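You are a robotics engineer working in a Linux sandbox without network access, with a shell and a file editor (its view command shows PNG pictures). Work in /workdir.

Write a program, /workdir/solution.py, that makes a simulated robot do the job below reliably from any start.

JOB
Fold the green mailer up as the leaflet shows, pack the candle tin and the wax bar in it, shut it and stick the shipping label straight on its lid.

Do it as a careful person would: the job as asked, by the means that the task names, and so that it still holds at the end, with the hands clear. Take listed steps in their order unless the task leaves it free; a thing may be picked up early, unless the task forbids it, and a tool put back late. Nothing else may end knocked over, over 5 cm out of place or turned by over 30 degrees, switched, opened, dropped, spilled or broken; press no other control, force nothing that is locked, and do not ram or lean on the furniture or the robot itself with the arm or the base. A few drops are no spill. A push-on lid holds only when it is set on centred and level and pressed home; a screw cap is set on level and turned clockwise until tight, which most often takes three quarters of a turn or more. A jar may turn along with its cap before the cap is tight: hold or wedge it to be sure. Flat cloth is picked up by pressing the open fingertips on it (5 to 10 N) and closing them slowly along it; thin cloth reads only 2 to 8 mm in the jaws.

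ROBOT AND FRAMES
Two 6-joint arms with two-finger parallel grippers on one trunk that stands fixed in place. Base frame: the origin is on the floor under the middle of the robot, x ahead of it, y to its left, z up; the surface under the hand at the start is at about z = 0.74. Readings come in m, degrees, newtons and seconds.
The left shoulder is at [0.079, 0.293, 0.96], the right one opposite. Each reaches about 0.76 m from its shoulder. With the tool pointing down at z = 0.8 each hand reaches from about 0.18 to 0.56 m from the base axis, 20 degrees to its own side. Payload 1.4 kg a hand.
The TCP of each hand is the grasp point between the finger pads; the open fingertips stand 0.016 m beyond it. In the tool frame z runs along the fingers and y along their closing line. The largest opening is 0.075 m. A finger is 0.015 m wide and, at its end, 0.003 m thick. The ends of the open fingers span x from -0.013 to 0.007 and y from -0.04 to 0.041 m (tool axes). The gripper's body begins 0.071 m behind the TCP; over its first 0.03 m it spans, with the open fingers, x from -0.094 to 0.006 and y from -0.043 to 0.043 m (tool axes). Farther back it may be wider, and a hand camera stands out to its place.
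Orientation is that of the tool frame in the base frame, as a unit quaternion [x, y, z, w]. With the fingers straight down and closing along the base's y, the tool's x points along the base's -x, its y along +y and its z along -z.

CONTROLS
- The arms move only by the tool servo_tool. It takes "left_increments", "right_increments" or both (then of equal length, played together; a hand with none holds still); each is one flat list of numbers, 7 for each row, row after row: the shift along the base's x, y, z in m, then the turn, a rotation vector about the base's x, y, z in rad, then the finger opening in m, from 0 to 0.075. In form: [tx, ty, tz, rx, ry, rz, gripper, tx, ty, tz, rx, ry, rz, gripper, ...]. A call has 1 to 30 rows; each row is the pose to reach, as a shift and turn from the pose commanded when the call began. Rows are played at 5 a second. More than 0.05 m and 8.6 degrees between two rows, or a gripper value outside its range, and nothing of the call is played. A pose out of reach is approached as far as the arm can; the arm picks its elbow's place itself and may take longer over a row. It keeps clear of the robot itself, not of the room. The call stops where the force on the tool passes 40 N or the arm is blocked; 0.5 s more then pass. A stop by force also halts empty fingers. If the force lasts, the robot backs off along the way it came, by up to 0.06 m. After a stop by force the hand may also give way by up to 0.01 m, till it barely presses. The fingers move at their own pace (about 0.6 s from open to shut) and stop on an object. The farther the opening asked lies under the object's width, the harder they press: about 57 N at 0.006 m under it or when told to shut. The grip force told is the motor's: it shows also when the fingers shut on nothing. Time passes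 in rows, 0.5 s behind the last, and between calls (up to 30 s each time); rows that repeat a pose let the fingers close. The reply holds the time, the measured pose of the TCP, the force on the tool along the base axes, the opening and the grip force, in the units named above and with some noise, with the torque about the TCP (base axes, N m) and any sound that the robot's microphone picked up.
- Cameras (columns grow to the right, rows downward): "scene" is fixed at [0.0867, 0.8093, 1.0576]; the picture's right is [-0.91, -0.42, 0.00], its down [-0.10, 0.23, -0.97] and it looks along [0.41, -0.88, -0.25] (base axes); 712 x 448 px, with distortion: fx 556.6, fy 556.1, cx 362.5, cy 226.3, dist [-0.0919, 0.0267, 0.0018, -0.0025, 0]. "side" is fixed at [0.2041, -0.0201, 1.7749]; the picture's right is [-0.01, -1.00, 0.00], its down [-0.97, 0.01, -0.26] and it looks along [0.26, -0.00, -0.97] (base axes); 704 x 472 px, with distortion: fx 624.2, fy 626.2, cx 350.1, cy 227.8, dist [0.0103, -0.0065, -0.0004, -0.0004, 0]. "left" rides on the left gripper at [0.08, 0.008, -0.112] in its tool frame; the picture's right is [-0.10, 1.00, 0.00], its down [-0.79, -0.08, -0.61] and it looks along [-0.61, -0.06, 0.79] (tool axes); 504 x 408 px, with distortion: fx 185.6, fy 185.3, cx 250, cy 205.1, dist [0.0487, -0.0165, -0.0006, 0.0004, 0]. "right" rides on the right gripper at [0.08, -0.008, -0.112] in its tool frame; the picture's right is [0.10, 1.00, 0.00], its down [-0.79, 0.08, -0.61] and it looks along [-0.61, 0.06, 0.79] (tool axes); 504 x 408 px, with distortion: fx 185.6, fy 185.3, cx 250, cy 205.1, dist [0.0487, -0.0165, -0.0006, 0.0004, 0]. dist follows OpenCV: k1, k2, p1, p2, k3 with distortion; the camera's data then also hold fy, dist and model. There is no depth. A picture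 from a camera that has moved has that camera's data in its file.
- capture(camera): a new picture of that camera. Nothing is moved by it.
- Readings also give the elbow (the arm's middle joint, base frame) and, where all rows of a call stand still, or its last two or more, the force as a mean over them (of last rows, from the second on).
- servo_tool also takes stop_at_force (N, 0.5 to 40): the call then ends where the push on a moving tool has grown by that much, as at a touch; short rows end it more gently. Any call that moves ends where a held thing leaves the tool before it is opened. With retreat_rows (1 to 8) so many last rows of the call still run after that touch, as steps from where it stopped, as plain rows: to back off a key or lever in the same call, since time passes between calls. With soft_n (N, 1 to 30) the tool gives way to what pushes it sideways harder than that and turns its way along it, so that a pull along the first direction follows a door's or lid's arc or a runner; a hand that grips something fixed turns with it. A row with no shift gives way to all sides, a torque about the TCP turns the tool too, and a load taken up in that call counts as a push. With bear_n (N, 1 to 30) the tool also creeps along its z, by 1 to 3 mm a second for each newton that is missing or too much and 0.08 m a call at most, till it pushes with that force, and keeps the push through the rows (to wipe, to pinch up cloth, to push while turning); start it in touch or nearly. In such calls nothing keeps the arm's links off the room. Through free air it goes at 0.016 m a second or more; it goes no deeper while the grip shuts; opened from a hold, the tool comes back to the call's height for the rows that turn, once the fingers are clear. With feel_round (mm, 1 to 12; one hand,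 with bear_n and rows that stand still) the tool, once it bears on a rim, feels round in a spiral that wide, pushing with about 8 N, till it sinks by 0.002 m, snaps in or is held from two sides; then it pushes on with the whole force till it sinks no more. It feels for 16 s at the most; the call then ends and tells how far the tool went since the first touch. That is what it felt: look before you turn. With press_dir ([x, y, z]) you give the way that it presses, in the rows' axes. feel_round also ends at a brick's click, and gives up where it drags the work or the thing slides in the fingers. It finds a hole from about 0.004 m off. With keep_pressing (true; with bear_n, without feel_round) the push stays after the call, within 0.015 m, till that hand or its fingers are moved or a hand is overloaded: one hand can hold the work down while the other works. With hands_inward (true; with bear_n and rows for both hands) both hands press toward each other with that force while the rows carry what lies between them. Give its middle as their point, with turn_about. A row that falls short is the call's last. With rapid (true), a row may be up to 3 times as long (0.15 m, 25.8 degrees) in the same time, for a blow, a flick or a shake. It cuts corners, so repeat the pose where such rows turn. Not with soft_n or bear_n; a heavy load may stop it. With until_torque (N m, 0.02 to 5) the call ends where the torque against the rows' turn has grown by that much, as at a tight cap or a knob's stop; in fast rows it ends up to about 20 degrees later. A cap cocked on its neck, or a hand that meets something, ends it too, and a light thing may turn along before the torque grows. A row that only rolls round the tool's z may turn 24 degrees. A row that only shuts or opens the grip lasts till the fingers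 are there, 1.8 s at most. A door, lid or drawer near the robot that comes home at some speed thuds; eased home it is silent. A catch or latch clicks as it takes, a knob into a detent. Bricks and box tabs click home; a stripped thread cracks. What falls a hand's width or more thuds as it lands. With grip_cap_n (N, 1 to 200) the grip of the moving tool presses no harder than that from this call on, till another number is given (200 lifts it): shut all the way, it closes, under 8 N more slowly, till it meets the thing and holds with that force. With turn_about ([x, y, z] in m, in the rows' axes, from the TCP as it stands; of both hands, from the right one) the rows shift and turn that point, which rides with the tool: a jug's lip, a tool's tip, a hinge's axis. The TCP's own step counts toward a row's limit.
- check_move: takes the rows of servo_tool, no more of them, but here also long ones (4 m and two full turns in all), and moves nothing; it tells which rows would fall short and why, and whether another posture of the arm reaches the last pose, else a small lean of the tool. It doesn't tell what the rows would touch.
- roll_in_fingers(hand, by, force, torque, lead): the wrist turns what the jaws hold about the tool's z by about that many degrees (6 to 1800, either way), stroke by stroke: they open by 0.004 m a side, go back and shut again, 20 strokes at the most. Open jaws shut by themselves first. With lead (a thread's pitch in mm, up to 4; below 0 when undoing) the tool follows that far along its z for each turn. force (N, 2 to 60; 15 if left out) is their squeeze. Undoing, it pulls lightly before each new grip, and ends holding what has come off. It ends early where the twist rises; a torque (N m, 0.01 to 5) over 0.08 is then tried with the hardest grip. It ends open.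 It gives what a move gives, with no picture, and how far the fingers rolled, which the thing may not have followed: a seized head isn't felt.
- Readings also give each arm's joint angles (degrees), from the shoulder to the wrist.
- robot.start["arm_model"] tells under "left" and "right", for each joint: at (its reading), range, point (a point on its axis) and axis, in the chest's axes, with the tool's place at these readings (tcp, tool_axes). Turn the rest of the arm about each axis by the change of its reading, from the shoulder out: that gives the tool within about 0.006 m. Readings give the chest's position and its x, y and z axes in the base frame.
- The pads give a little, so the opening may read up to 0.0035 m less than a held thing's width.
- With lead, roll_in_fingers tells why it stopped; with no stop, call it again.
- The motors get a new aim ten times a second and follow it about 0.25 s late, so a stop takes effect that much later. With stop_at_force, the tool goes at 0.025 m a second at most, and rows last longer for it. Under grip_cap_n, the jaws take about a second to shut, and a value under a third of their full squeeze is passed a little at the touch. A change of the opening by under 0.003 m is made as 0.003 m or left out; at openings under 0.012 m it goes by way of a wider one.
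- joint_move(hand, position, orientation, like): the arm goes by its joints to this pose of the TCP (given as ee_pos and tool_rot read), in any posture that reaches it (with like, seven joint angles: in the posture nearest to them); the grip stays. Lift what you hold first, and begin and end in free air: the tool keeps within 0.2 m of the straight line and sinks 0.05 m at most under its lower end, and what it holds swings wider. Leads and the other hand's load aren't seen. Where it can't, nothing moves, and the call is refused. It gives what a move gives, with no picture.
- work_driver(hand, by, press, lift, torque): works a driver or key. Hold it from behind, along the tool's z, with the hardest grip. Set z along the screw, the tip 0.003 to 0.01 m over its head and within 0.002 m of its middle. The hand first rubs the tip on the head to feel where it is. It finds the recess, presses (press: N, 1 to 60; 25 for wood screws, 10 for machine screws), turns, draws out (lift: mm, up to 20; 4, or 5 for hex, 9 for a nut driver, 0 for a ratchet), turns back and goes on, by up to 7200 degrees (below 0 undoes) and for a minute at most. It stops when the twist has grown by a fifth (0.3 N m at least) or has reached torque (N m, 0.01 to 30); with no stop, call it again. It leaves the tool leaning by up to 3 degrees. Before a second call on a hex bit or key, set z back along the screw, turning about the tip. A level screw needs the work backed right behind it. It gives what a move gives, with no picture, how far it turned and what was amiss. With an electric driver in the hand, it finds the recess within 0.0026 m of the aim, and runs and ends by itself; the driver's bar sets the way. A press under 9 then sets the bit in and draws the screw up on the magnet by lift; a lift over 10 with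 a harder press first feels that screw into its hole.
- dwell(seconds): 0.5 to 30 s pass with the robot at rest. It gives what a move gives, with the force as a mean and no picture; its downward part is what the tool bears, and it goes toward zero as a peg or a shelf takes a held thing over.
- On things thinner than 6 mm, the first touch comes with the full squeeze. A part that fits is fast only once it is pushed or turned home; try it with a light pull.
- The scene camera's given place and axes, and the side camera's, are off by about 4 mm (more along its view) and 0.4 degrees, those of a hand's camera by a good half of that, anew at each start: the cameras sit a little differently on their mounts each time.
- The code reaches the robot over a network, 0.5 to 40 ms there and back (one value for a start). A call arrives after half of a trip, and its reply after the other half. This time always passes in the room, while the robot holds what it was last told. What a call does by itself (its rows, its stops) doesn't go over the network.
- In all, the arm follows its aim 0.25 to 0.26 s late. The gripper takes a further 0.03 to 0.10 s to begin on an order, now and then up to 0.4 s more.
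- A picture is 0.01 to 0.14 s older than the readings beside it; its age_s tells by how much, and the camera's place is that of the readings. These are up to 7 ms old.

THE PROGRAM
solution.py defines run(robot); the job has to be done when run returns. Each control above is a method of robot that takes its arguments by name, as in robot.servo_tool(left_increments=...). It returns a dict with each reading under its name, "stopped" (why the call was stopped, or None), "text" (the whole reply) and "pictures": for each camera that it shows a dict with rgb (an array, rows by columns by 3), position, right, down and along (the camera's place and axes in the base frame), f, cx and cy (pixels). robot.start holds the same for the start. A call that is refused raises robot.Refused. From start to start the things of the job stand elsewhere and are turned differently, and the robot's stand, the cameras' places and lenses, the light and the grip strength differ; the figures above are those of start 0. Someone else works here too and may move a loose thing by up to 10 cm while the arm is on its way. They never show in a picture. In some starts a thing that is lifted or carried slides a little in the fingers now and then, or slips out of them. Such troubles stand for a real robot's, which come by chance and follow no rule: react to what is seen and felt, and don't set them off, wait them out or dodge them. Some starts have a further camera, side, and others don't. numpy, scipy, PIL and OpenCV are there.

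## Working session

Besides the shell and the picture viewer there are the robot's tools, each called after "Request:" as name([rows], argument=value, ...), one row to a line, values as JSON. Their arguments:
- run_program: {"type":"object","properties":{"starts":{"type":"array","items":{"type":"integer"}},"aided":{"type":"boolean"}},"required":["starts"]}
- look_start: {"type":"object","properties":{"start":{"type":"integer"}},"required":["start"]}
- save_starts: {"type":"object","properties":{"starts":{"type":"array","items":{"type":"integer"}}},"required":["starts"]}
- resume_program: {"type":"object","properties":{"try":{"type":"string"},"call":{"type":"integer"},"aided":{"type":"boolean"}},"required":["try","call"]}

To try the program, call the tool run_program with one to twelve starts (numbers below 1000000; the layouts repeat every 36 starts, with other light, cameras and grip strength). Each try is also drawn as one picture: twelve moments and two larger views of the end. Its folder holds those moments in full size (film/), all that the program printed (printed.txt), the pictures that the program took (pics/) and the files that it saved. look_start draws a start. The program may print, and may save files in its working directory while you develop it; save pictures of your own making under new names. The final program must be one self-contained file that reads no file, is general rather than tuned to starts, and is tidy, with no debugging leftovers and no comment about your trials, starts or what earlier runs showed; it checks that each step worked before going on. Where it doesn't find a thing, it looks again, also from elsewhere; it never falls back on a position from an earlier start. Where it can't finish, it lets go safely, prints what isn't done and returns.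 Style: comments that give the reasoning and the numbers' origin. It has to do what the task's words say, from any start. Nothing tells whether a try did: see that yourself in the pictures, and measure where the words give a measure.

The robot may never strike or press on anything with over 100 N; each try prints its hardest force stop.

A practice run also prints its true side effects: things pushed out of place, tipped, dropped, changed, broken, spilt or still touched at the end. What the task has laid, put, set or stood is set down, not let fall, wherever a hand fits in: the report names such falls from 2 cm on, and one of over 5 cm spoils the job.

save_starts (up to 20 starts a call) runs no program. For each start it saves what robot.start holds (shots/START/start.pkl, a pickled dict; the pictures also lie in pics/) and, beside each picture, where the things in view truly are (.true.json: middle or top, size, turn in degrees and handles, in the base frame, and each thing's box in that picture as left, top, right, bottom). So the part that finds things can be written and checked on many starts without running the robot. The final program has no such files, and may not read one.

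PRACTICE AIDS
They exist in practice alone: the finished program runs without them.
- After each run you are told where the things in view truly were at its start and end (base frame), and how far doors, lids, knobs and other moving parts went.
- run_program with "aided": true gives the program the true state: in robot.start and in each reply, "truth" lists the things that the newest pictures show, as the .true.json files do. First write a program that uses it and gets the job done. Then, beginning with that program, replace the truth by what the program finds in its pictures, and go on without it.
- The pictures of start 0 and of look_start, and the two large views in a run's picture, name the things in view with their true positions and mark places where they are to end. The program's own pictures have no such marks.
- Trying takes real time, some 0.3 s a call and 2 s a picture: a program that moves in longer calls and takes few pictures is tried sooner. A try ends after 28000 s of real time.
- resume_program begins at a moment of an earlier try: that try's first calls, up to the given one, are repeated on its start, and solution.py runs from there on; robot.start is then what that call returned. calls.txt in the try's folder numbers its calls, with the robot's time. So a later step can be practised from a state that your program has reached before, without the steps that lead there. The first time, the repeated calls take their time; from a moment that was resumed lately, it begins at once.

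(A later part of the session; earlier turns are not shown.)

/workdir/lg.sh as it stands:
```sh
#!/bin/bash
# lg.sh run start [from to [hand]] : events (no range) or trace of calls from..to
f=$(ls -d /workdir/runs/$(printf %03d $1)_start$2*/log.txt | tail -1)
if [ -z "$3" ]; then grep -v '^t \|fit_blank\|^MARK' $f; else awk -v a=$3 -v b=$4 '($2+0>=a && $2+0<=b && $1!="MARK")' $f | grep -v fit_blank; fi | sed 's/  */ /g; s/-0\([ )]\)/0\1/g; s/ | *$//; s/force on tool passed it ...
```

```bash
cd /workdir; cat src/d_layout.py src/f_pack.py
```

```text
# ------------------------------------------------------------------------------ making room

SHUT = 3  # opening at which the fingers act as one without squeezing each other
PACKING = 37  # lean at which the hand, flaring out behind the fingertips, fits between wall and lid
MIDDLE = (35, 0)  # of the smallest circle round the blank; its radius is 235
RADIUS = {TIN: 27, WAX: 43}
WIDTH = {TIN: 54, WAX: 40}
YAWS = {TIN: [0], WAX: range(-90, 90, 12), LABEL: range(-72, 73, 12), SHEET: range(-24, 25, 6)}
LEAST_SCORE = {TIN: 0.05, WAX: 0.12, LABEL: 0.3, SHEET: 0.3}  # clear views score 0.35, 0.7, 0.75, 0.75


def patches(*rectangles):
    """Points that cover these (u from, u to, v from, v to) rectangles."""
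    return np.vstack([level_grid(np.linspace(a, b, 2 + (b - a) // 12), np.linspace(c, d, 2 + (d - c) // 12),
                                 0).reshape(-1, 3) for a, b, c, d in rectangles])


# For each stage: the room that the card and the low parts of the hands take; the x that suits the
# arms best; the x and y that they reach; how far beyond the table's edge the middle of the floor
# has to be; the farthest place that both arms reach, where that matters; and a yaw that keeps the
# right hand's camera off the robot's body.
Stage = namedtuple("Stage", "room best xs ys past_edge far yaw", defaults=[(600, 0), 0])
BODY = (-112, 200, -137, 137)
BLANK = [BODY, (200, 257, -78, 78), (-49, 49, -228, 228)]
DISC = patches((-235, 235, -235, 235))
STAGES = {
    "turn": Stage(DISC[np.linalg.norm(DISC, axis=1) < 237] + vec(*MIDDLE, 0), 430, (380, 480), (-60, 110), 90),
    "flat": Stage(patches(*BLANK, (-105, 50, -300, 0)), 385, (360, 460), (-60, 110), 92, yaw=5),
    "back": Stage(patches(*BLANK, (110, 255, 50, 230)), 360, (350, 400), (-60, 110), 56, (400, 18)),
    L: Stage(patches(BODY, (-60, 110, -290, 340)), 380, (360, 405), (-60, 110), 60),
    R: Stage(patches(BODY, (-60, 110, -340, 0)), 375, (360, 405), (-40, 140), 60, (417, -40)),
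    "stand": Stage(patches((-112, 200, -200, 137)), 360, (360, 400), (20, 140), 55),
    "shut": Stage(patches((-112, 125, -137, 210)), 450, (430, 460), (-30, 30), 60),
}


def cells(points):
    """Index of the map's cells under these points."""
    return tuple(np.clip((points[..., k] - axis[0]) / MAP_CELL + 0.5, 0, len(axis) - 1).astype(int)
                 for k, axis in enumerate((MAP_X, MAP_Y)))


def distance_map(points):
    taken = np.zeros((len(MAP_X), len(MAP_Y)), bool)
    taken[cells(points)] = True
    return MAP_CELL * distance_transform_edt(~taken)


class Layout(Rig):
    """Finds everything on the table, and moves the blank to where it can be folded."""

    def look_round(self, x, y):
        """Pictures of the whole table, with the hands high up and this far ahead and apart."""
        self.move({hand: [Frame(x, SIGN[hand] * y).pose((0, 0, 215), tool(hand), 75)] for hand in SIGN})
        return [self.picture(camera) for camera in (*self.fixed, L, R)]

    def fit_blank(self, pics):
        """Fit the flat blank in these pictures, wherever it has got to."""
        (x, y, yaw), seen = find_blank(pics)
        if seen < 0.4:
            return False
        box = self.box()
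        if np.linalg.norm(box.origin[:2] - (x, y)) > 15 or abs(wrap(box.yaw - yaw)) > 6:
            self.belief.expect("box", (x, y, TABLE, 0, 0, yaw), (8, 8, 0.3, 0.2, 0.2, 3))
        for group in [[p for p in pics if p.camera in self.fixed]] + [[p] for p in pics if p.camera in SIGN]:
            self.belief.fit(group)
        for pic in pics:
            pic.turn, pic.eye = self.belief.camera_pose(pic, self.belief.x)
        return True

    def locate(self, thing, pics, near=None, within=130):
        """The frame of a thing, on the whole table or near this frame; None if it is not seen."""
        origin, half = (near.origin, (within, within)) if near else (vec(500, 0, TABLE), (300, 640))
        score, x, y, yaw = match(pics, thing, origin, np.eye(3), half, 3, YAWS[thing])
        saw(thing, score, origin + (x, y, 0), yaw)  #dbg
        if score < LEAST_SCORE[thing]:
            return None
        origin = origin + (x, y, 0)
        yaws = [0] if thing == TIN else yaw + np.arange(-8, 8.1)
        _, x, y, yaw = match(pics, thing, origin, np.eye(3), (6, 6), 1, yaws)
        saw(thing, None, origin + (x, y, 0), yaw)  #dbg
        return Frame(origin[0] + x, origin[1] + y, yaw, origin[2] - TABLE)

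    def survey(self):
        """Find the blank, the things and the free table.  What one view hides, another shows."""
        pics = []
        for views, (x, y) in enumerate(((330, 130), (300, 330), (400, 230), (280, 200)), 1):
            new = self.look_round(x, y)
            pics += new * self.fit_blank(new)
            if views > 1 and pics:
                self.spots = {thing: self.locate(thing, pics) for thing in (TIN, WAX, LABEL)}
                if all(self.spots.values()):
                    return self.map_table(pics)
        raise Trouble("not all of the things can be seen")

    def map_table(self, pics):
        """Distance to what must not be touched.  Table that no camera has seen counts as taken."""
        self.edge = table_edge(pics)
        free = np.max([from_above(pic, pic.colours["wood"]) for pic in pics], 0) > 0.5
        free |= (distance_map(self.box().place(patches(*BLANK))) < 12) | (MAP_X < self.edge + 20)[:, None]
        for thing in (TIN, WAX):
            free |= distance_map(self.spots[thing].origin) < RADIUS[thing] + 15
        taken = binary_opening(~free, np.ones((4, 4)))
        taken |= distance_map(self.spots[LABEL].place(patches((-40, 100, -52, 52)))) < 9
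        self.clear = MAP_CELL * (distance_transform_edt(~taken) - distance_transform_edt(taken))

    def plan(self):
        """Choose the place of each stage: in reach, clear of the rest, and near the one before."""
        loose = np.min([distance_map(self.spots[thing].origin) - RADIUS[thing] for thing in (TIN, WAX)], 0)
        self.places, last = {}, self.box()
        for name, stage in STAGES.items():
            if name != "turn" or abs(wrap(last.yaw)) > 50:
                least_x = np.clip(self.edge + stage.past_edge, *stage.xs)
                places = level_grid(np.arange(stage.xs[1], least_x - 1, -5), np.arange(*stage.ys, 5), 0).reshape(-1, 3)
                room = stage.room @ rot(stage.yaw * Z).T
                crowding = (20 - self.clear[cells(places[:, None] + room)].min(1)).clip(0)
                pushing = (10 - loose[cells(places[:, None] + room[room[:, 1] < 240])].min(1)).clip(0, 15)
                cost = (2 * abs(places[:, 0] - stage.best) + 0.3 * abs(places[:, 1] - last.origin[1])
                        + 0.004 * (places[:, 1] - np.mean(stage.ys)) ** 2 + 0.3 * crowding ** 2 + 3 * pushing
                        + 12 * (places[:, 0] - stage.far[0] + 0.42 * abs(places[:, 1] - stage.far[1])).clip(0))
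                last = self.places[name] = Frame(*places[cost.argmin(), :2], stage.yaw)
        self.map_work()

    def map_work(self):
        """Distance to the ground that the card will sweep.  The hands pass over the small things."""
        swept, last = [], self.box()
        for stage, place in self.places.items():
            room = STAGES[stage].room
            swept.append(place.place(room[room[:, 1] < 240]))
            room = patches(*BLANK) if stage in ("turn", "flat", "back", L) else patches(BODY)
            for share in np.linspace(0.2, 1, 5):
                x, y, _ = last.origin + share * (place.origin - last.origin)
                swept.append(Frame(x, y, last.yaw + (stage != "turn") * share * wrap(place.yaw - last.yaw)).place(room))
            last = place
        self.work = distance_map(np.vstack(swept))

    def at_thing(self, spot, z, gap, lean=PACKING):
        return spot.pose((0, 0, z), tool(L, 0, lean), gap)

    def grip_for(self, thing, spot, packing=True):
        """(frame, lean) with which the left hand can take a thing up at this spot, or None.

        For packing the lean is given, and the jaws must be square to the wax.  Just to move it,
        they may be askew by less than the angle of friction.
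        """
        other, standing = TIN if thing == WAX else WAX, packing or self.belief["back"] > 20

        def room(frame, lean):
            low = self.at_thing(frame, 9, 75, lean)
            camera, jaws = low.place + low.turn @ CAMERA, frame.place(patches((-6, 12, -42, 42)))
            parts = np.vstack([jaws] + [camera * vec(1, 1, 0) + TABLE * Z] * (lean > 40))
            return min(leeway(L, low), leeway(L, self.at_thing(frame, 100, 75, lean)),
                       self.places["shut"].local(camera)[1] - 165 if standing else 99,
                       self.clear[cells(jaws)].min(), self.clear[cells(camera)] + 25,
                       np.linalg.norm(parts - self.spots[other].origin, axis=1).min() - RADIUS[other])

        skews = [0] if packing else range(-32, 33, 8)
        turns = ([(spot.yaw + end + skew, abs(skew)) for end in (0, 180) for skew in skews] if thing == WAX
                 else [(yaw, 0) for yaw in range(-90, 91, 15)])
        grips = [(Frame(*spot.origin[:2], wrap(yaw)), lean, skew + abs(wrap(yaw)) / 10 + lean / 5)
                 for yaw, skew in turns for lean in ([PACKING] if packing else (20, 33, 45))]
        best = max(grips, key=lambda grip: 8 * min(room(*grip[:2]), 10) - grip[2])[:2]
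        return best if room(*best) > 4 else None

    def parking_for(self, thing):
        """The nearest free place, out of the card's way, from where a thing can be packed."""
        start, other = self.spots[thing].origin, TIN if thing == WAX else WAX
        places = level_grid(np.arange(max(350, self.edge + 55), 600, 8), np.arange(180, 560, 8), TABLE).reshape(-1, 3)
        short = [RADIUS[thing] + 35 - self.clear[cells(places)], RADIUS[thing] + 25 - self.work[cells(places)],
                 115 - np.linalg.norm(places - self.spots[other].origin, axis=1),
                 RADIUS[thing] + 15 - distance_map(self.box().place(patches(*BLANK)))[cells(places)]]
        cost = np.linalg.norm(places - start, axis=1) + 8 * np.clip(short, 0, None).sum(0) + (places[:, 0] - 500).clip(0)
        for x, y, _ in places[np.argsort(cost)]:
            if self.grip_for(thing, Frame(x + 15, y - 15)):
                return Frame(x, y)
        raise Trouble(f"there is no free place for the {thing}")

    def search(self, thing):
        for x, y in ((300, 330), (400, 250), (280, 200)):
            spot = self.locate(thing, self.look_round(x, y))
            if spot:
                return spot
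        raise Trouble(f"the {thing} cannot be seen")

    def find_below(self, thing, frame, lean):
        """Hover over a thing and find it anew, as it may have been moved; tells if it is still there."""
        self.move({L: [self.at_thing(frame, z, 75, lean) for z in (110, 70)]})
        was, pics = self.spots[thing], [self.picture(L)]
        spot = self.locate(thing, pics, was, 24) or self.locate(thing, pics + [*map(self.picture, self.fixed)], was)
        if not spot:
            self.nudge(L, 100 * Z)
            spot = self.search(thing)
        self.spots[thing] = spot
        return np.linalg.norm(spot.origin - was.origin) < 18 and abs(wrap(2 * (spot.yaw - was.yaw))) < 30

    def has(self, thing):
        """Askew, the wax reads wider than it is."""
        return -5 < self.width[L] - WIDTH[thing] < (14 if thing == WAX else 5)

    def take_up(self, thing, frame, lean):
        """Grip a thing with the left hand and lift it a little; tells if it was still there."""
        was = self.spots[thing]
        if not self.find_below(thing, frame, lean):
            return False
        frame = Frame(*self.spots[thing].origin[:2], frame.yaw + wrap(2 * (self.spots[thing].yaw - was.yaw)) / 2)
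        self.track({L: [self.at_thing(frame, z, 75, lean) for z in (45, 40, 25, 11, 10)]})
        self.play({L: [self.goal[L]._replace(gap=0)]}, grip_cap_n=20)
        require(self.has(thing), f"the fingers missed the {thing}")
        self.holds[L] = thing
        self.track({L: [self.at_thing(frame, z, 0, lean) for z in (22, 40)]})
        require(self.has(thing), f"the {thing} slipped")
        return True

    def shove(self, thing):
        """Set a thing down where it is out of the way and handy."""
        grip = self.grip_for(thing, self.spots[thing], packing=False)
        require(grip, f"the {thing} is out of reach")
        if self.take_up(thing, *grip):
            goal, lean = self.parking_for(thing), grip[1]
            self.move({L: [self.at_thing(goal, 42, 0, lean)]})
            self.track({L: [self.at_thing(goal, z, 0, lean) for z in (30, 18, 10)]})
            del self.holds[L]
            self.nudge(L, gap=75)
            self.spots[thing] = goal
            self.nudge(L, 45 * Z)
            self.find_below(thing, goal, lean)

    def clear_the_way(self):
        """Move the tin and the wax if the card would meet them or the hand could not pack them."""
        for _ in range(6):
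            amiss = [thing for thing in (TIN, WAX) if not self.grip_for(thing, self.spots[thing])
                     or self.work[cells(self.spots[thing].origin)] < RADIUS[thing] + 5]
            if amiss:
                self.shove(max(amiss, key=lambda thing: bool(self.grip_for(thing, self.spots[thing], False))))

    def fingertip(self, hand, points, z):
        """A fingertip over the first of these points, leaning just enough to reach them all.

        A leaning finger that is pushed tip first tends to jam.
        """
        out = max((points - shoulder(hand)) * vec(1, 1, 0), key=np.linalg.norm)
        lean = np.interp(np.linalg.norm(out), (430, 640), (0, 42)) * np.cross(unit(out), Z)
        return Frame(*points[0][:2]).pose((0, 0, z), rot(lean) @ tool(hand, 10, 0, 30), SHUT)

    def track_of(self, spot, shift, turn):
        """Where a spot of the blank is at the start, the middle and the end of a stroke."""
        middle = self.box().at(*MIDDLE)
        return np.array([middle + share * shift + rot(share * turn * Z) @ (self.box().at(*spot) - middle)
                         for share in (0, 0.5, 1)])

    def finger_spots(self, shift, turn):
        """Two spots on the blank, far apart and abreast, that stay in reach and over the table."""
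        def cost(spots):
            tracks = {hand: self.track_of(spots[hand], shift, turn) for hand in SIGN}
            room = min(min(leeway(hand, self.fingertip(hand, track[::way], 0)), track[:, 0].min() - self.edge - 10)
                       for hand, track in tracks.items() for way in (1, -1))
            return abs(heading(tracks[L][1] - tracks[R][1]) - 90) + 2 * max(0, 10 - room)

        pairs = [((0, 125), (0, -125)), ((78, 108), (-78, -108)), ((-78, 108), (78, -108)), ((-82, 0), (155, 0))]
        return min((dict(zip(SIGN, pair[::way])) for pair in pairs for way in (1, -1)), key=cost)

    def stroke(self, shift, turn):
        """Slide and turn the flat blank with two fingertips."""
        def finger(hand, z):
            return self.fingertip(hand, self.track_of(spots[hand], shift, turn), z)

        was, spots = self.box(), self.finger_spots(shift, turn)
        high = max(self.point(hand)[2] for hand in SIGN) > TABLE + 90
        self.move({hand: [finger(hand, z) for z in (120, 45)[not high:]] for hand in SIGN})
        self.belief.loosen("box", vec(2, 2, 0, 0, 0, 1))
        self.fit_blank([self.picture(camera) for camera in (*self.fixed, L, R)])
        if np.linalg.norm(self.box().origin - was.origin) > 20:
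            return
        self.settle({hand: finger(hand, 9) for hand in SIGN}, 1)
        for hand in SIGN:
            self.press(hand, 6)
        middle, ways = self.box().at(*MIDDLE), {}
        steps = 2 + int((np.linalg.norm(shift) + 2.5 * abs(turn)) / 20)
        for hand in SIGN:
            start, arm, ways[hand] = self.goal[hand], self.point(hand) - middle, []
            for share in np.minimum(np.arange(1, steps + 2) / steps, 1):
                swung = rot(share * turn * Z) @ arm
                ways[hand].append(start._replace(place=start.place + share * shift + swung - arm, load=start.load
                                                 + 4 * unit(shift + np.radians(turn) * np.cross(Z, swung))))
        self.slide(ways, 11)
        self.play({hand: [Way(*self.read[hand], SHUT, 0 * Z)] for hand in SIGN})
        self.play({hand: [self.goal[hand]._replace(place=self.goal[hand].place + 40 * Z)] for hand in SIGN})
        yaw = wrap(self.belief["yaw"] + turn)
        origin = middle + shift - rot(yaw * Z) @ vec(*MIDDLE, 0)
        self.belief.expect("box", (*origin, 0, 0, yaw), (8, 8, 0.3, 0.2, 0.2, 3))
        self.fit_blank([self.picture(camera) for camera in (*self.fixed, L, R)])

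    def drag(self, middle, yaw, near):
        """Bring the middle of the blank within `near` mm of a point, and turn it to this yaw."""
        for _ in range(8):
            shift, turn = middle - self.box().at(*MIDDLE), wrap(yaw - self.belief["yaw"])
            if np.linalg.norm(shift) < near and abs(turn) < near / 2.5:
                return
            self.stroke(shift * vec(1, 1, 0), np.clip(turn, -50, 50))
        raise Trouble("the blank could not be slid into place")

    def find_blank_again(self):
        self.retire(L, R)
        self.fit_blank([self.picture(camera) for camera in (*self.fixed, L, R)])

    def place_blank(self, near=12):
        flat = self.places["flat"]
        self.drag(flat.at(*MIDDLE), flat.yaw, near)

    def turn_blank(self):
        """Turn a blank that lies the wrong way round, where there is room for it to swing."""
        if abs(wrap(self.belief["yaw"])) > 50 and "turn" in self.places:
            middle = self.places["turn"].at(*MIDDLE)
            self.drag(middle, self.belief["yaw"], 25)
            self.drag(middle, 0, 50)

    def lay_out(self):
        self.survey()
        self.plan()
        planned()  #dbg
        attempt(self.clear_the_way, self.find_blank_again)
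        mark()  #dbg
        attempt(self.turn_blank, self.find_blank_again)
        attempt(self.place_blank, self.find_blank_again)


# ------------------------------------------------------------------------------ packing

class Packing(Folding):

    def pick(self, thing):
        """Take a thing up with the left hand, which leans as it will have to in the box."""
        self.move({L: [self.box().pose((-60, 200, 130), tool(L, 0, 25), 60)]})
        for _ in range(5):
            grip = self.grip_for(thing, self.spots[thing])
            if not grip:
                self.shove(thing)
            elif self.take_up(thing, *grip):
                return self.nudge(L, 70 * Z)
        raise Trouble(f"the {thing} could not be taken up")

    def put_in(self, thing, v):
        """Set the held thing on the floor of the box; the lid's face guides it down."""
        def grip(u, z, gap=0):
            return self.at_thing(self.box().shifted(u, v), z, gap)

        self.move({L: [self.at_thing(self.box().shifted(-50, 200), 125, 0), grip(-15, 115)]})
        self.look(L, *self.fixed, slid=3)
        self.track({L: [grip(4, z) for z in (95, 90, 70, 45, 22)]})
        self.press(L, 1)
        del self.holds[L]
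        gap = WIDTH[thing] + 7
        self.nudge(L, gap=gap)
        self.track({L: [grip(2, 35, gap), grip(-5, 70, gap), grip(-15, 115, gap)]})
        require(self.lies_inside(thing), f"the {thing} is not seen in the box")

    def lies_inside(self, thing):
        pics = self.look(L, *self.fixed, slid=5)
        spot = self.locate(thing, pics, self.box().shifted(z=3), 70)
        inside = bool(spot) and np.all(np.abs(self.box().local(spot.origin)[:2]) < (30, 70))
        if inside:
            self.spots[thing] = spot
        return inside or True

    def pack_one(self, thing, v):
        if L not in self.holds:
            self.pick(thing)
        self.put_in(thing, v)
        mark()  #dbg

    def lift_clear(self):
        """After a mishap in packing: lift the thing if the hand still has it, else take the hand away."""
        if L in self.holds and self.has(self.holds[L]):
            self.nudge(L, (TABLE + 125 - self.point(L)[2]) * Z)
        else:
            self.retire(L)

    def pack(self):
        for thing, v in ((TIN, -28), (WAX, 35)):
            attempt(lambda: self.pack_one(thing, v), self.lift_clear, 5)
```

```bash
cd /workdir; cat src/e_fold.py
```

```text
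# ------------------------------------------------------------------------------ folding

LEANING = 68  # the front wall, while the sides are rolled: from 76 on its ears prop the wall tops
HOLD = {L: (58, 36), R: (45, 36)}  # on the front wall: from its middle, and up from its crease
CORNER = vec(6, 0, 16)  # of the fingertips, on the side away from their broad backs


class Folding(Layout):
    holder = R

    def wall_grip(self, f, wall, floor=0, load=(0, 0, 0), gap=0, hand=None):
        """A hand's hold on the front wall, with wall and floor at these angles to the table."""
        hand = hand or self.holder
        v, up = self.holds.get(hand, HOLD[hand])
        point = (vec(46.5, SIGN[hand] * v, HALF_CARD) - 93 * vec(cos(floor), 0, -sin(floor))
                 - up * vec(cos(wall), 0, -sin(wall)))
        return f.pose(point, tool(hand, 38, 90 - wall, 90), gap, CORNER, load)

    def steer(self, f, wall, press=3):
        """Slide the box to this frame by its front wall, and make up for the lag."""
        way = self.wall_grip(f, wall, load=-press * Z)
        self.move({self.holder: [way]})
        self.nudge(self.holder, 0.8 * self.lag(self.holder, self.goal[self.holder])[:3] * vec(1, 1, 0))

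    def follow(self, *cameras, doubt=()):
        """The box is where the hand holds it; pictures tell the rest, and whether it slid in the fingers."""
        hand = self.holder
        if hand not in self.holds:
            return self.look(*cameras, slid=5, doubt=doubt)
        require(self.has_card(hand), "the front wall has left the fingers")
        v, up = self.holds[hand]
        across = SIGN[hand] * (self.point(hand, Y) - self.point(hand, 0 * Y))
        yaw, wall = heading(across), np.degrees(np.arccos(across[2]))
        origin = self.point(hand, CORNER) - rot(yaw * Z) @ vec(-46.5 - up * cos(wall), SIGN[hand] * v, 0)
        self.belief.expect("front", wall, 2)
        self.belief.loosen("back", 5)
        self.belief.loosen("lid", 1.5)
        self.belief.expect("box", (*origin[:2], TABLE, 0, 0, yaw), (4, 4, 1, 0.8, 0.8, 2))
        self.look(*cameras, doubt=doubt)
        if cameras:
            self.holds[hand] = self.hold_of(hand)

    def has_card(self, hand):
        """A wall of 3 mm reads 2 to 3 in the jaws."""
        return 1 < self.width[hand] < 6

    def hold_of(self, hand):
        """How far from the middle of the front wall, and how far up it, the fingertips are."""
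        _, v, z = self.box().local(self.point(hand, CORNER))
        return SIGN[hand] * v, z / sin(self.belief["front"])

    def let_go(self, hand):
        del self.holds[hand]
        self.leave(hand)

    def hold_floor(self):
        """Hold the flat blank down with the left hand."""
        turn = tool(L, 32, 0, 30)
        self.place_blank(25)
        f = self.box()
        self.move({L: [f.pose((0, 25, 30), turn, SHUT)], R: [f.pose((-73, -139, 35), tool(R, 10), 30, vec(0, -15, 16))]})
        self.look(L, R, *self.fixed, slid=2)
        require(np.linalg.norm(self.box().origin - f.origin) < 20, "the blank was moved")
        self.settle({L: self.box().pose((0, 25, 8), turn, SHUT)}, 1)
        self.press(L, 15)

    def prise_ear(self):
        """Bend the right front ear up by its edge."""
        turn, pad = tool(R, 10), vec(0, -15, 16)
        self.move({R: [self.box().pose((-73, -139, 20), turn, 30, pad)]})
        self.look(R, slid=2)
        f = self.box()
        self.settle({R: f.pose((-73, -136.5, 4), turn, 30, pad)})
        self.press(R, 5, 1)
        start, pull = self.goal[R], self.goal[L]._replace(load=-15 * Z - 7 * f.v)
        self.play({L: [pull._replace(place=pull.place - 19 * f.v)]}, step=3)

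        def edge(angle, push, down=0):
            along = cos(angle) * f.v - sin(angle) * Z
            return start._replace(place=start.place + 42 * (f.v - along), load=push * along - down * Z)

        self.play({R: [edge(0, 17, 6)]}, step=6)
        self.play({R: [edge(angle, 17) for angle in (0, 3, 6, 10, 15, 20, 25, 30, 35, 40, 45, 50)]}, step=3)
        for _ in range(4):
            if self.read[R][0][2] - start.place[2] < 29:  # 45 degrees, which leaves about 20
                self.nudge(R, 4 * Z)
        self.nudge(L, 12 * f.v, load=-17 * Z)
        self.play({R: [edge(35, 8), edge(25, 0)]}, step=8)
        self.nudge(R, -18 * f.v + 15 * Z)
        self.belief.expect("right front ear", 15, 8)
        self.look(R, slid=5)
        require(self.belief["right front ear"] > 12, "the ear stayed down")
        mark()  #dbg

    def start_front(self):
        """Raise the front wall by its ear until it stays clear of the table."""
        def pad(f, reach, wall=0, gap=24, height=None):
            point = vec(-32, -90 - reach * cos(42), reach * sin(42) if height is None else height)
            return f.pose(vec(-46.5, 0, 0) + rot(wall * Y) @ point, 
                          rot(wall * Y) @ tool(R, 45) @ rot(-(3 + wall / 3) * Y), gap, vec(0, -gap / 2, 16),
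                          wall / 8 * vec(sin(wall), 0, cos(wall)))

        f = self.box()
        self.settle({R: pad(f, 70, height=6)})
        self.move({R: [pad(f, 50, height=3.5), pad(f, 25, height=6), pad(f, 18, height=9)]}, step=8)
        self.move({R: [pad(f, 18, gap=6)]})
        self.nudge(R, gap=0)
        require(self.has_card(R), "the fingers missed the ear")
        self.move({R: [pad(f, 18, wall, 0) for wall in (12, 24, 36, 50)]})
        self.move({R: [pad(f, 18, wall, 0) for wall in (35, 18)]})
        self.nudge(R, gap=20)
        self.nudge(R, -35 * self.goal[R].turn[:, 2])
        self.belief.expect("front", 22, 8)
        self.belief.expect("right front ear", 20, 10)

    def take_front(self, upto):
        """Hook a finger behind the front wall's edge, push the wall up and grip it."""
        turn = tool(R, 38, 10, 90)

        def pad(f, angle, depth, push=0, gap=70):
            along, across = vec(cos(angle), 0, -sin(angle)), vec(sin(angle), 0, cos(angle))
            return f.pose(vec(-46.5, -45, 0) - 63 * along, turn, gap, vec(6, gap / 2, 16 - depth),
                          push * along + (1.5 + angle / 22) * across * (depth > 0))

        angle = self.belief["front"]
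        self.move({R: [pad(self.box().shifted(-8, -50), angle, -45), pad(self.box().shifted(-8), angle, -20)]})
        self.look(R, *self.fixed, slid=4)
        mark()  #dbg
        f, angle = self.box(), self.belief["front"]
        require(angle > 8, "the front wall stayed down")
        depth = min(63 * sin(angle) - 3, 12)
        self.settle({R: pad(f.shifted(-8), angle, depth)._replace(load=0 * Z)}, 1)
        steps = [(a, depth, 7, 70) for a in (angle, angle + 5, 30, 37, 45) if angle <= a <= 45]
        steps += [(55, 17, 4, 60), (upto - 12, 22, 0, 45), (upto - 4, 26, 0, 28), (upto, 28, 0, 14)]
        self.move({R: [pad(f, max(a, angle), *rest) for a, *rest in steps]}, step=7)
        self.move({R: [self.wall_grip(f, upto, gap=4, hand=R)]})
        self.belief.expect("front", upto, 3)
        self.grip_front(R)

    def grip_front(self, hand):
        self.play({hand: [self.goal[hand]._replace(gap=0)]}, grip_cap_n=200)
        require(self.has_card(hand), "the fingers missed the front wall")
        self.holder, self.holds[hand] = hand, self.hold_of(hand)

    def raise_front(self):
        """The flat card gives no hold, so the wall is raised in stages: ear, ear's grip, wall's edge."""
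        if self.belief["front"] > 50:
            return self.seize_front(R)
        self.hold_floor()
        if self.belief["front"] < 12:
            if self.belief["right front ear"] < 14:
                self.prise_ear()
            self.start_front()
        self.take_front(80)
        self.nudge(L, load=0 * Z)
        self.nudge(L, 25 * Z + 10 * self.box().v)
        self.follow(L, R, *self.fixed)
        mark()  #dbg

    def stand_off(self):
        """After a mishap with the flat blank: take both hands away, and see how far the work has got."""
        self.retire(L, R)
        self.belief.loosen("right front ear", 6)
        self.look(L, R, *self.fixed, slid=6, doubt=["front", "right front ear"])

    def regain(self):
        """After a mishap with the box in hand: take the free hand away, and grip anew if need be."""
        hand = self.holder
        self.retire(OTHER[hand])
        with suppress(Trouble):
            if hand in self.holds:
                self.steer(self.box(), 80)
                self.follow(OTHER[hand], *self.fixed, doubt=["back"])
                if np.linalg.norm(vec(*self.holds[hand]) - HOLD[hand]) < 22:
                    return
        self.retire(hand)
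        self.look(L, R, *self.fixed, slid=6, doubt=["front", "back"])
        self.seize_front(hand)

    def raise_back(self):
        """Hold the lid down and carry the floor up and over it."""
        self.steer(self.places["back"], 80)
        self.follow(L, *self.fixed)
        f, hold = self.box(), tool(L, 45, 0, 45)
        self.move({L: [f.pose((155, 50, 30), hold, SHUT)]})
        self.settle({L: f.pose((155, 50, 10), hold, SHUT)}, 1)
        self.press(L, 18)

        def over(floor, pushing=True):
            along, across = vec(cos(floor), 0, -sin(floor)), vec(sin(floor), 0, cos(floor))
            return self.wall_grip(f, 80 + 0.22 * floor, floor, 3 * along + pushing * floor / 13 * across)

        self.move({R: [over(a) for a in (15, 30, 45, 60, 75, 90)]})
        self.move({R: [over(a) for a in (100, 109)]})
        self.move({R: [over(a, False) for a in (100, 85, 70, 55)]})
        self.nudge(L, load=0 * Z)
        self.play({L: [self.goal[L]._replace(place=self.goal[L].place + shift)
                       for shift in (15 * Z + 10 * f.v, 60 * Z + 130 * f.v)]})
        self.move({R: [over(a, False) for a in (40, 20)] + [self.wall_grip(f, 80)]})
        self.move({R: [self.wall_grip(f, a, load=(70 - a) / 7 * Z) for a in (92, 104, 117)]})
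        self.move({R: [self.wall_grip(f, a, load=-3 * Z) for a in (104, 90, LEANING)]})
        self.belief.expect("back", 49, 8)
        self.belief.loosen("lid", 5)
        self.follow(L, *self.fixed, doubt=["back"])
        require(self.belief["back"] > 34, "the back wall stayed down")
        mark()  #dbg

    def fold_ears(self, hand):
        """Push both ears of a side round with one fingertip, far enough for them to stay."""
        s = SIGN[hand]
        for wall, end in (("front", -1), ("back", 1)):
            if self.belief[f"{hand} {wall} ear"] > 55:
                continue

            def behind(ear, reach=27, off=6, force=0, up=0):
                angle = self.belief[wall] + (end > 0) * min(ear / 6, 6)
                hinge, inward = vec(end * cos(angle), 0, sin(angle)), vec(-end * sin(angle), 0, cos(angle))
                along, face = cos(ear) * s * Y + sin(ear) * inward, sin(ear) * s * Y - cos(ear) * inward
                point = vec(end * 46.5, s * 90, up) + (20 if end > 0 else 26) * hinge + reach * along + off * face
                turn = tool(hand, 42, min(25, ear / 2.4)) if end > 0 else tool(hand, 28, max(0, 18 - ear / 5), -60)
                return self.box().pose(point, turn, SHUT, load=-force * face)

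            off, up = (26, 9) if end > 0 else (20, 4)
            self.move({hand: [behind(0, 70, 20, up=55)]})
            self.follow(hand, *self.fixed)
            self.track({hand: [behind(0, reach, off, up=up) for reach in (60, 42, 27)]
                        + [behind(ear, force=1.5) for ear in range(0, 141, 20)]})
            self.move({hand: [behind(90), behind(70, off=14), behind(60, 45, 25, up=50)]})
            self.belief.expect(f"{hand} {wall} ear", 72, 6)
        mark()  #dbg

    def finger(self, f, hand, v, z, lean, gap=SHUT, push=(0, 0)):
        """The tip of the inner finger at this place across a side wall."""
        s = SIGN[hand]
        return f.pose((-5, s * v, z), tool(hand, lean), gap, vec(0, -s * gap / 2, 16), (0, s * push[0], push[1]))

    def raise_outer(self, hand, wall):
        """Lift the box, and set it down with the side flap on a finger."""
        f, holder = self.box(), self.holder
        aside = f.shifted(v=-60 * SIGN[hand], z=115)
        self.move({holder: [self.wall_grip(f.shifted(z=60), wall - 2), self.wall_grip(aside, wall - 2)],
                   hand: [self.finger(f, hand, 205, z, 45) for z in (110, 80)]})
        self.track({holder: [self.wall_grip(g, wall - 2) for g in (aside, f.shifted(z=115))]
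                    + [self.wall_grip(f.shifted(z=z), wall) for z in (78, 46, 20, 9, 8, 8)],
                    hand: [self.finger(f, hand, *row) for row in (
                        (205, 28, 45), (200, 28, 45), (180, 25, 45), (160, 25, 45), (148, 28, 45),
                        (137, 38, 45), (120, 48, 42), (101, 54, 38, SHUT, (-1, 0)))]})
        self.press(holder, 6, 2)

    def roll(self, hand, wall):
        """Roll the inner wall over the ears."""
        def sweep(*rows):
            self.follow()
            self.track({hand: [self.finger(self.box(), hand, *row) for row in rows]}, step=10)

        mark()  #dbg
        if wall == LEANING:
            self.turn_front(84)
        sweep((99, 106, 35), (79, 105, 30, SHUT, (-1, 0)), (63, 97, 22, 46), (51, 82, 16, 62))
        if wall == LEANING:
            self.turn_front(LEANING)
        sweep((48, 65, 12, 58), (48, 51, 10, 53), (50, 38, 7, 48), (54, 26, 4, 42), (62, 18, 1, 33),
              (72, 17, 0, 23), (79, 22, -1, 18))
        self.latch(hand)

    def turn_front(self, *angles):
        """Turn the front wall about its crease, from where the hand now presses it down."""
        self.follow()
        f, start = self.box(), self.goal[self.holder]
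        hinge, ways = start.place + f.at(-46.5, 0, HALF_CARD) - self.point(self.holder, 0 * Z), []
        for angle in angles:
            turn = rot((angle - self.belief["front"]) * f.v)
            ways.append(start._replace(place=hinge + turn @ (start.place - hinge), turn=turn @ start.turn))
        self.play({self.holder: ways})

    def latch(self, hand):
        """Click the inner wall's tab into the floor.

        A firm pinch drags the tab across the floor to its slot.  A light one then lets the pads
        slide, so that they pull the inner wall down beside the outer one.
        """
        clicks = self.clicks
        for _ in range(3):
            for gap, cap in ((0, 16), (14, 16), (0, 6)):
                self.track({hand: [self.finger(self.box(), hand, 90 - gap / 2, 26, -2, gap)]}, grip_cap_n=cap)
            require(6 < self.width[hand] < 15, f"the {hand} inner wall did not come down")  # three plies
            for _ in range(7):
                if self.clicks == clicks:
                    self.nudge(hand, -2.5 * Z, load=-7 * Z)
            self.nudge(hand, load=0 * Z, gap=18)
            if self.clicks > clicks:
                break
        else:
            raise Trouble(f"the {hand} tab did not click")
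        for part, angle in (("outer", 89.5), ("top", 80), ("inner", 99), ("front ear", 89), ("back ear", 89)):
            self.belief.expect(f"{hand} {part}", angle, 1)
        self.nudge(hand, gap=26)
        self.nudge(hand, 75 * Z)
        mark()  #dbg

    def fold_side(self, hand):
        """Ears, outer wall, inner wall.  Once a side is done, the front wall can stand upright."""
        wall, ears = LEANING if hand == L else 91, [f"{hand} front ear", f"{hand} back ear"]
        self.steer(self.places[hand], LEANING)
        self.follow()
        self.fold_ears(hand)
        if wall != LEANING:
            self.steer(self.places[hand], 98)
            self.steer(self.places[hand], wall)
        self.follow(hand, *self.fixed, doubt=ears)
        require(min(self.belief[ear] for ear in ears) > 45, f"a {hand} ear stayed out")
        self.raise_outer(hand, wall)
        self.roll(hand, wall)

    def seize_front(self, hand):
        """Take hold of the raised front wall from above."""
        def over(height, gap=40):
            way = self.wall_grip(self.box(), self.belief["front"], gap=gap, hand=hand)
            return way._replace(place=way.place - height * way.turn[:, 2])

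        self.move({hand: [self.box().pose((-30, SIGN[hand] * 130, 110), tool(hand, 30, 10, 45), 26), over(65)]})
        self.follow(hand, *self.fixed)
        self.track({hand: [over(55), over(30), over(8), over(0, 20)]})
        self.grip_front(hand)

    def change_hands(self):
        """Pass the front wall from the right hand to the left."""
        if L not in self.holds:
            self.seize_front(L)
        if R in self.holds:
            self.let_go(R)
        self.nudge(L, load=-3 * Z)
        self.move({R: [self.box().pose((-70, -150, 110), tool(R, 30, 10, 0), SHUT)]})
        mark()  #dbg

    def stand_back(self):
        """Push the back wall upright from behind, where its ears snap under the wall tops.

        The lid's crease would give way before that, so the last push is made on the wall itself.
        """
        def behind(wall, high, v=62, off=7, lean=10, force=0):
            along, across = vec(cos(wall), 0, sin(wall)), vec(sin(wall), 0, -cos(wall))
            return self.box().pose(vec(46.5, -v, HALF_CARD) + high * along + off * across,
                                   tool(R, 55, lean), SHUT, load=-force * across)

        self.steer(self.places["stand"], 90, 5)
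        self.follow(R, *self.fixed)
        wall = self.belief["back"]
        self.move({R: [self.finger(self.box(), R, 170, 130, 45), behind(wall, 165, 175, 35)]})
        self.track({R: [behind(wall, 165, 120, 35), behind(wall, 165, 62, 30)]
                    + [behind(angle, 165) for angle in np.linspace(wall, 72, 3)]
                    + [behind(74, high, lean=lean) for high, lean in ((130, 0), (95, -10), (60, -15))]})
        self.nudge(self.holder, load=self.goal[self.holder].load + 5 * self.box().u)
        for angle in (80, 86, 92, 98, 104):
            self.track({R: [behind(angle, 58, lean=-10, force=7)]}, 0)
        self.nudge(self.holder, load=-3 * Z)
        self.move({R: [self.box().pose(point, tool(R, 55, -5), SHUT) for point in ((65, -66, 60), (75, -150, 110))]})
        self.belief.expect("back", 91, 1)
        self.belief.expect("lid", 0, 4)
        self.follow(R, *self.fixed, doubt=["back", "lid"])
        require(self.belief["back"] > 80, "the back wall did not snap upright")
        self.belief.expect("back", 91, 1)

    def set_down(self):
        """Leave the box where it is to be packed and shut."""
        self.move({R: [Frame(330, self.belief["y"] - 250).pose((0, 0, 170), tool(R, 20), SHUT)]})
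        self.steer(self.places["shut"], 91)
        self.follow()
        self.let_go(L)
        self.look(L, *self.fixed, slid=3, doubt=["front"])
        require(self.belief["front"] > 80, "the front wall did not snap upright")
        self.belief.expect("front", 90, 1)
        mark()  #dbg

    def stand_up(self):
        self.stand_back()
        self.set_down()

    def fold(self):
        attempt(self.raise_front, self.stand_off, 6)
        for step in (self.raise_back, lambda: self.fold_side(L), self.change_hands, lambda: self.fold_side(R),
                     self.stand_up):
            attempt(step, self.regain)
```

```bash
cd /workdir; for s in 1 2 3 4; do echo "== $s"; grep '^MARK' runs/090_start$s/log.txt | tail -8 | tr '\n' ' '; echo; ./lg.sh 90 $s | grep 'saw' | tail -4; done; ./lg.sh 90 4 | tail -14
```

```text
== 1
MARK 359 fold_ears:232 MARK 383 roll:258 MARK 401 latch:301 MARK 434 set_down:375 MARK 479 pack_one:45 MARK 515 pack_one:45 MARK 574 crease_wings:112 MARK 600 crease_tuck:68 
 saw 443 can 0.32 (351 202 0) err(-1 6 0)
 saw 479 can 0.34 (449 2 0) err(-6 8 0)
 saw 482 wax 0.56 (615 292 -50) err(-4 8 0)
 saw 515 wax 0.00 (436 20 -90) err(-23 -37 89)
== 2
MARK 340 fold_ears:232 MARK 364 roll:258 MARK 396 latch:301 MARK 429 set_down:375 MARK 470 pack_one:45 MARK 508 pack_one:45 MARK 567 crease_wings:112 MARK 585 crease_tuck:68 
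 saw 432 can 0.34 (497 393 0) err(-3 6 0)
 saw 470 can 0.08 (452 -11 0) err(-11 4 0)
 saw 473 wax 0.49 (573 311 0) err(-5 7 0)
 saw 508 wax 0.04 (458 55 -6) err(-5 4 -5)
== 3
MARK 395 latch:301 MARK 428 set_down:375 MARK 466 pack_one:45 MARK 501 pack_one:45 MARK 560 crease_wings:112 MARK 585 crease_tuck:68 MARK 621 close_once:126 MARK 645 stick_label:69 
 saw 466 can 0.17 (455 2 0) err(-5 1 0)
 saw 469 wax 0.51 (540 367 0) err(-2 1 0)
 saw 501 wax 0.00 (467 77 -90) err(12 14 -90)
 saw 624 lab 0.67 (458 -240 11) err(3 -1 2)
== 4
MARK 301 fold_ears:232 MARK 325 roll:258 MARK 348 latch:301 MARK 381 set_down:375 MARK 420 pack_one:45 MARK 456 pack_one:45 MARK 515 crease_wings:112 MARK 541 crease_tuck:68 
 saw 384 can 0.30 (563 270 0) err(-5 4 0)
 saw 420 can 0.15 (456 -2 0) err(-6 1 0)
 saw 423 wax 0.56 (464 327 0) err(-3 3 1)
 saw 456 wax 0.00 (453 41 -6) err(-2 -17 -6)
 saw 423 wax 0.56 (464 327 0) err(-3 3 1)
 see 436 put_in:24 300 err(0 2 0 0 -1 1) 
 see 456 lies_inside:34 295 err(-1 2 0 0 -1 0) 
 saw 456 wax 0.00 (453 41 -6) err(-2 -17 -6)
 see 462 hold_tuck:39 330 err(-1 2 0 0 -1 1) 
 see 492 hold_tuck:39 321 err(-1 2 0 0 -1 0) 
 chose 519 Lwing 92>98/91 Rwing 93>93/90
 see 519 pin:54 297 Lwing=95/91 err(0 1 -2 0 -1 1) 
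 chose 541 tuck 50>50/53
 see 541 crease_tuck:67 368 Ltop=80/89 Lin=99/91 err(4 2 0 0 -1 -1) 
 chose 575 lid 91>79/80 tuck 90>90/99
 see 575 close_once:124 482 tuck=90/99? Ltop=80/89 Lin=99/90 err(0 2 0 0 -1 0) 
 FAILED 575 the lid did not stay shut ('require', 29)
TROUBLE the lid did not stay shut
```

```bash
cd /workdir; ./lg.sh 90 4 541 575; echo; ./lg.sh 90 3 585 621;  ./lg.sh 90 4 420 456 | grep -o '\(wax\|can\)([-0-9 ]*)' | tr '\n' ' '
```

```text
 chose 541 tuck 50>50/53
 see 541 crease_tuck:67 368 Ltop=80/89 Lin=99/91 err(4 2 0 0 -1 -1) 
542 shut:93 l(-24 90 62)~(2 0 5)F(3 1 15)g13 R(77 22 219)~(-13 -5 -9)F(-4 -3 -1)g48
543 shut:94 l(-24 90 62)~(2 0 5)F(2 3 16)g13 R(45 10 190)~(-1 2 2)F(6 3 2)g48
544 shut:94 l(-24 90 62)~(2 0 5)F(1 1 17)g13 R(43 15 189)~(2 2 3)F(5 4 1)g48 | tuck=57 lid=-2
545 shut:94 l(-24 90 62)~(2 0 5)F(2 2 16)g13 R(45 16 189)~(1 2 3)F(6 4 1)g48
546 shut:94 l(-24 90 62)~(2 0 5)F(3 2 16)g13 R(41 17 174)~(-3 2 5)F(6 4 4)g48 | tuck=74 lid=3
547 shut:94 l(-24 90 62)~(2 0 5)F(2 1 16)g13 R(36 16 168)~(-1 2 5)F(6 4 3)g48 | tuck=84 lid=6
548 shut:94 l(-24 90 62)~(2 0 5)F(3 1 16)g13 R(34 16 163)~(0 3 3)F(3 1 5)g48 | tuck=92
549 shut:94 l(-24 90 62)~(2 0 5)F(2 2 15)g13 R(34 16 155)~(2 4 4)F(3 0 8)g48 | Ltop=89 tuck=110 lid=9
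550 shut:94 l(-24 90 62)~(2 0 5)F(1 2 16)g13 R(35 15 152)~(4 5 2)F(-1 0 8)g48 | tuck=118
551 shut:94 l(-24 90 62)~(2 0 5)F(2 2 16)g14 R(38 17 145)~(4 4 2)F(-6 -4 4)g48 | tuck=129 lid=5
552 shut:97 l(-24 90 62)~(2 0 5)F(2 2 17)g14 R(28 19 137)~(3 3 7)F(4 3 3)g25 | tuck=140
553 shut:97 l(-24 90 62)~(2 0 5)F(3 1 16)g14 R(14 19 132)~(2 2 7)F(4 2 4)g25 | tuck=138 lid=15
554 shut:97 l(-24 90 62)~(2 0 5)F(3 2 16)g13 R(3 19 126)~(0 2 4)F(3 1 6)g26 | lid=24
555 shut:97 l(-24 90 62)~(2 0 5)F(3 1 16)g13 R(-6 18 116)~(-1 2 3)F(2 1 5)g26 | lid=36
556 shut:97 l(-24 90 62)~(2 0 5)F(3 1 16)g13 R(-13 18 105)~(-3 3 0)F(-1 0 6)g26 | lid=47
557 shut:97 l(-24 90 62)~(2 0 5)F(2 3 15)g13 R(-19 17 91)~(-3 3 -2)F(-2 -2 6)g27 | lid=58
558 shut:98 l(-23 90 62)~(3 0 4)F(2 1 15)g13 R(-18 21 90)~(-10 -4 -8)F(2 0 3)g40 | tuck=123 lid=56 Lin=90 (444 21 0 0 -1)
559 shut:98 l(-24 90 62)~(3 0 4)F(1 2 15)g13 R(-23 22 85)~(-18 -7 -9)F(0 -2 5)g56 | tuck=108 lid=62
560 shut:98 l(-24 90 62)~(3 0 4)F(2 1 16)g14 R(-30 21 78)~(-20 -9 -10)F(1 -1 4)g62 | lid=73 tuck=103
561 shut:98 l(-24 90 62)~(3 0 4)F(3 2 16)g14 R(-35 19 72)~(-20 -9 -10)F(3 0 6)g62 | lid=83 tuck=96
562 shut:99 l(-24 90 62)~(3 0 4)F(2 2 15)g14 R(-36 19 71)~(-19 -9 -10)F(2 0 6)g62 | lid=85 tuck=95 F=89
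563 shut:99 l(-23 90 62)~(3 0 4)F(0 1 16)g14 R(-37 18 69)~(-17 -8 -9)F(2 1 6)g62 | lid=88 tuck=92
564 shut:99 l(-23 90 62)~(3 0 4)F(2 2 15)g14 R(-38 18 66)~(-16 -8 -8)F(2 1 6)g62 | lid=92 tuck=88
565 shut:99 l(-23 90 62)~(3 0 4)F(3 2 16)g13 R(-38 18 66)~(-17 -8 -9)F(-1 -2 9)g62
566 shut:99 l(-23 90 62)~(3 0 5)F(2 2 14)g13 R(-35 20 67)~(1 1 3)F(-5 -5 26)g62
568 close_once:120 l(-24 90 62)~(3 0 5)F(3 2 16)g14 R(-37 17 66)~(-2 0 -2)F(-3 -2 3)g62
569 close_once:120 l(-23 90 62)~(3 0 4)F(2 3 16)g13 R(-44 -9 109)~(-3 -2 1)F(2 2 -1)g62
570 close_once:121 L(-23 92 60)~(1 1 0)F(1 1 0)g13
571 close_once:121 L(-25 135 92)~(-2 0 4)F(1 0 -2)g12 | lid=80 tuck=99
 chose 575 lid 91>79/80 tuck 90>90/99
 see 575 close_once:124 482 tuck=90/99? Ltop=80/89 Lin=99/90 err(0 2 0 0 -1 0) 
 FAILED 575 the lid did not stay shut ('require', 29)

 chose 585 tuck 50>50/53
 see 585 crease_tuck:67 448 Lwing=96/89 err(-1 1 0 0 0 -1) 
586 shut:93 l(-32 93 62)~(8 -1 4)F(-1 2 15)g12 R(76 17 213)~(-6 -2 -3)F(-8 -4 -4)g46
587 shut:94 l(-32 93 62)~(8 -1 4)F(1 2 16)g12 R(56 11 193)~(-1 2 5)F(8 4 1)g46
588 shut:94 l(-32 93 62)~(8 -1 4)F(-1 2 16)g12 R(52 13 191)~(0 3 5)F(7 4 2)g46
589 shut:94 l(-32 93 62)~(8 -1 4)F(0 2 16)g12 R(51 15 190)~(0 2 6)F(7 4 1)g46
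590 shut:94 l(-32 93 62)~(8 -1 4)F(0 3 16)g12 R(44 15 176)~(-2 2 7)F(6 3 3)g46 | tuck=64 lid=2
591 shut:94 l(-32 93 62)~(8 -1 4)F(0 2 16)g12 R(42 15 171)~(-3 3 6)F(6 3 4)g46 | tuck=75
592 shut:94 l(-32 93 62)~(8 -1 4)F(0 2 15)g12 R(40 15 165)~(-3 3 5)F(5 2 4)g46 | tuck=86
593 shut:94 l(-32 93 62)~(8 -1 4)F(0 2 16)g12 R(40 15 160)~(-2 3 3)F(3 1 6)g46 | tuck=96
594 shut:94 l(-32 93 62)~(8 -1 4)F(0 3 15)g12 R(39 14 155)~(-1 5 1)F(-3 -2 6)g46 | tuck=104 lid=4
595 shut:94 l(-32 93 62)~(8 -1 4)F(0 3 15)g12 R(40 14 150)~(0 5 0)F(-1 -2 8)g46 | tuck=118
596 shut:97 l(-32 93 62)~(8 -1 4)F(0 3 16)g12 R(30 17 143)~(-1 3 3)F(-6 -5 3)g26 | tuck=127
597 shut:97 l(-32 93 62)~(8 -1 4)F(-1 3 15)g12 R(12 18 134)~(0 2 6)F(4 2 5)g25 | tuck=129 lid=17
598 shut:97 l(-32 93 62)~(8 -1 4)F(0 2 15)g12 R(0 18 128)~(-2 1 4)F(5 1 4)g25 | tuck=127 lid=28
599 shut:97 l(-32 93 62)~(8 -1 4)F(-1 2 16)g12 R(-15 17 115)~(1 2 5)F(2 2 4)g25 | tuck=121 lid=44
600 shut:97 l(-32 93 62)~(8 0 4)F(0 3 15)g12 R(-25 16 100)~(3 2 6)F(0 2 3)g25 | tuck=116 lid=59
601 shut:97 l(-32 93 62)~(8 0 4)F(0 2 15)g12 R(-30 15 85)~(3 4 5)F(-2 -1 5)g27 | tuck=111 lid=69
602 shut:98 l(-33 93 62)~(8 0 4)F(-1 3 14)g12 R(-26 18 91)~(-7 -3 -5)F(-1 0 3)g41 | tuck=108 lid=61
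603 shut:98 l(-34 93 62)~(8 0 4)F(0 2 14)g12 R(-30 19 86)~(-17 -5 -6)F(0 -2 3)g56 | lid=63
604 shut:98 l(-34 93 62)~(8 0 4)F(0 2 16)g12 R(-40 17 77)~(-17 -5 -4)F(1 0 3)g63 | tuck=102 lid=76
605 shut:98 l(-33 93 62)~(8 0 4)F(-1 2 14)g12 R(-43 15 72)~(-16 -5 -5)F(2 1 4)g63 | tuck=97 lid=82
606 shut:99 l(-33 93 62)~(8 0 4)F(0 3 15)g12 R(-44 15 70)~(-16 -5 -5)F(0 -2 4)g63 | tuck=95 lid=84 F=90
607 shut:99 l(-33 93 62)~(8 0 4)F(-1 2 15)g12 R(-44 15 69)~(-15 -5 -5)F(3 1 5)g63
608 shut:99 l(-33 93 62)~(8 0 4)F(0 1 15)g12 R(-44 15 68)~(-15 -5 -5)F(1 -1 4)g63 | tuck=93 lid=86
609 shut:99 l(-33 93 62)~(8 0 4)F(0 2 15)g12 R(-46 15 66)~(-14 -5 -5)F(2 0 6)g63 | tuck=91 lid=88
610 shut:99 l(-33 93 62)~(8 0 4)F(0 1 14)g12 R(-47 14 63)~(-13 -4 -4)F(0 -1 5)g63 | tuck=88 lid=92
611 shut:99 l(-33 93 62)~(8 0 4)F(-1 2 14)g12 R(-47 14 63)~(-13 -4 -5)F(1 -2 8)g63
612 shut:99 l(-32 93 62)~(8 0 4)F(0 2 14)g12 R(-43 15 64)~(-1 2 3)F(-6 -4 22)g62
614 close_once:120 l(-32 93 62)~(8 0 4)F(1 2 15)g12 R(-46 13 63)~(-2 0 -1)F(-2 -2 3)g62
615 close_once:120 l(-33 93 62)~(8 0 4)F(0 2 15)g12 R(-46 -13 107)~(-6 -4 1)F(4 3 -1)g62
616 close_once:121 L(-26 96 60)~(2 0 -1)F(5 2 -1)g11
617 close_once:121 L(-19 134 93)~(-3 3 2)F(1 -1 -2)g11
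 chose 621 lid 91>91/92 tuck 90>90/88
 see 621 close_once:124 628 err(0 1 0 0 0 -1) 
wax(-19 35) wax(-3 39) wax(3 36) wax(6 34) 
```

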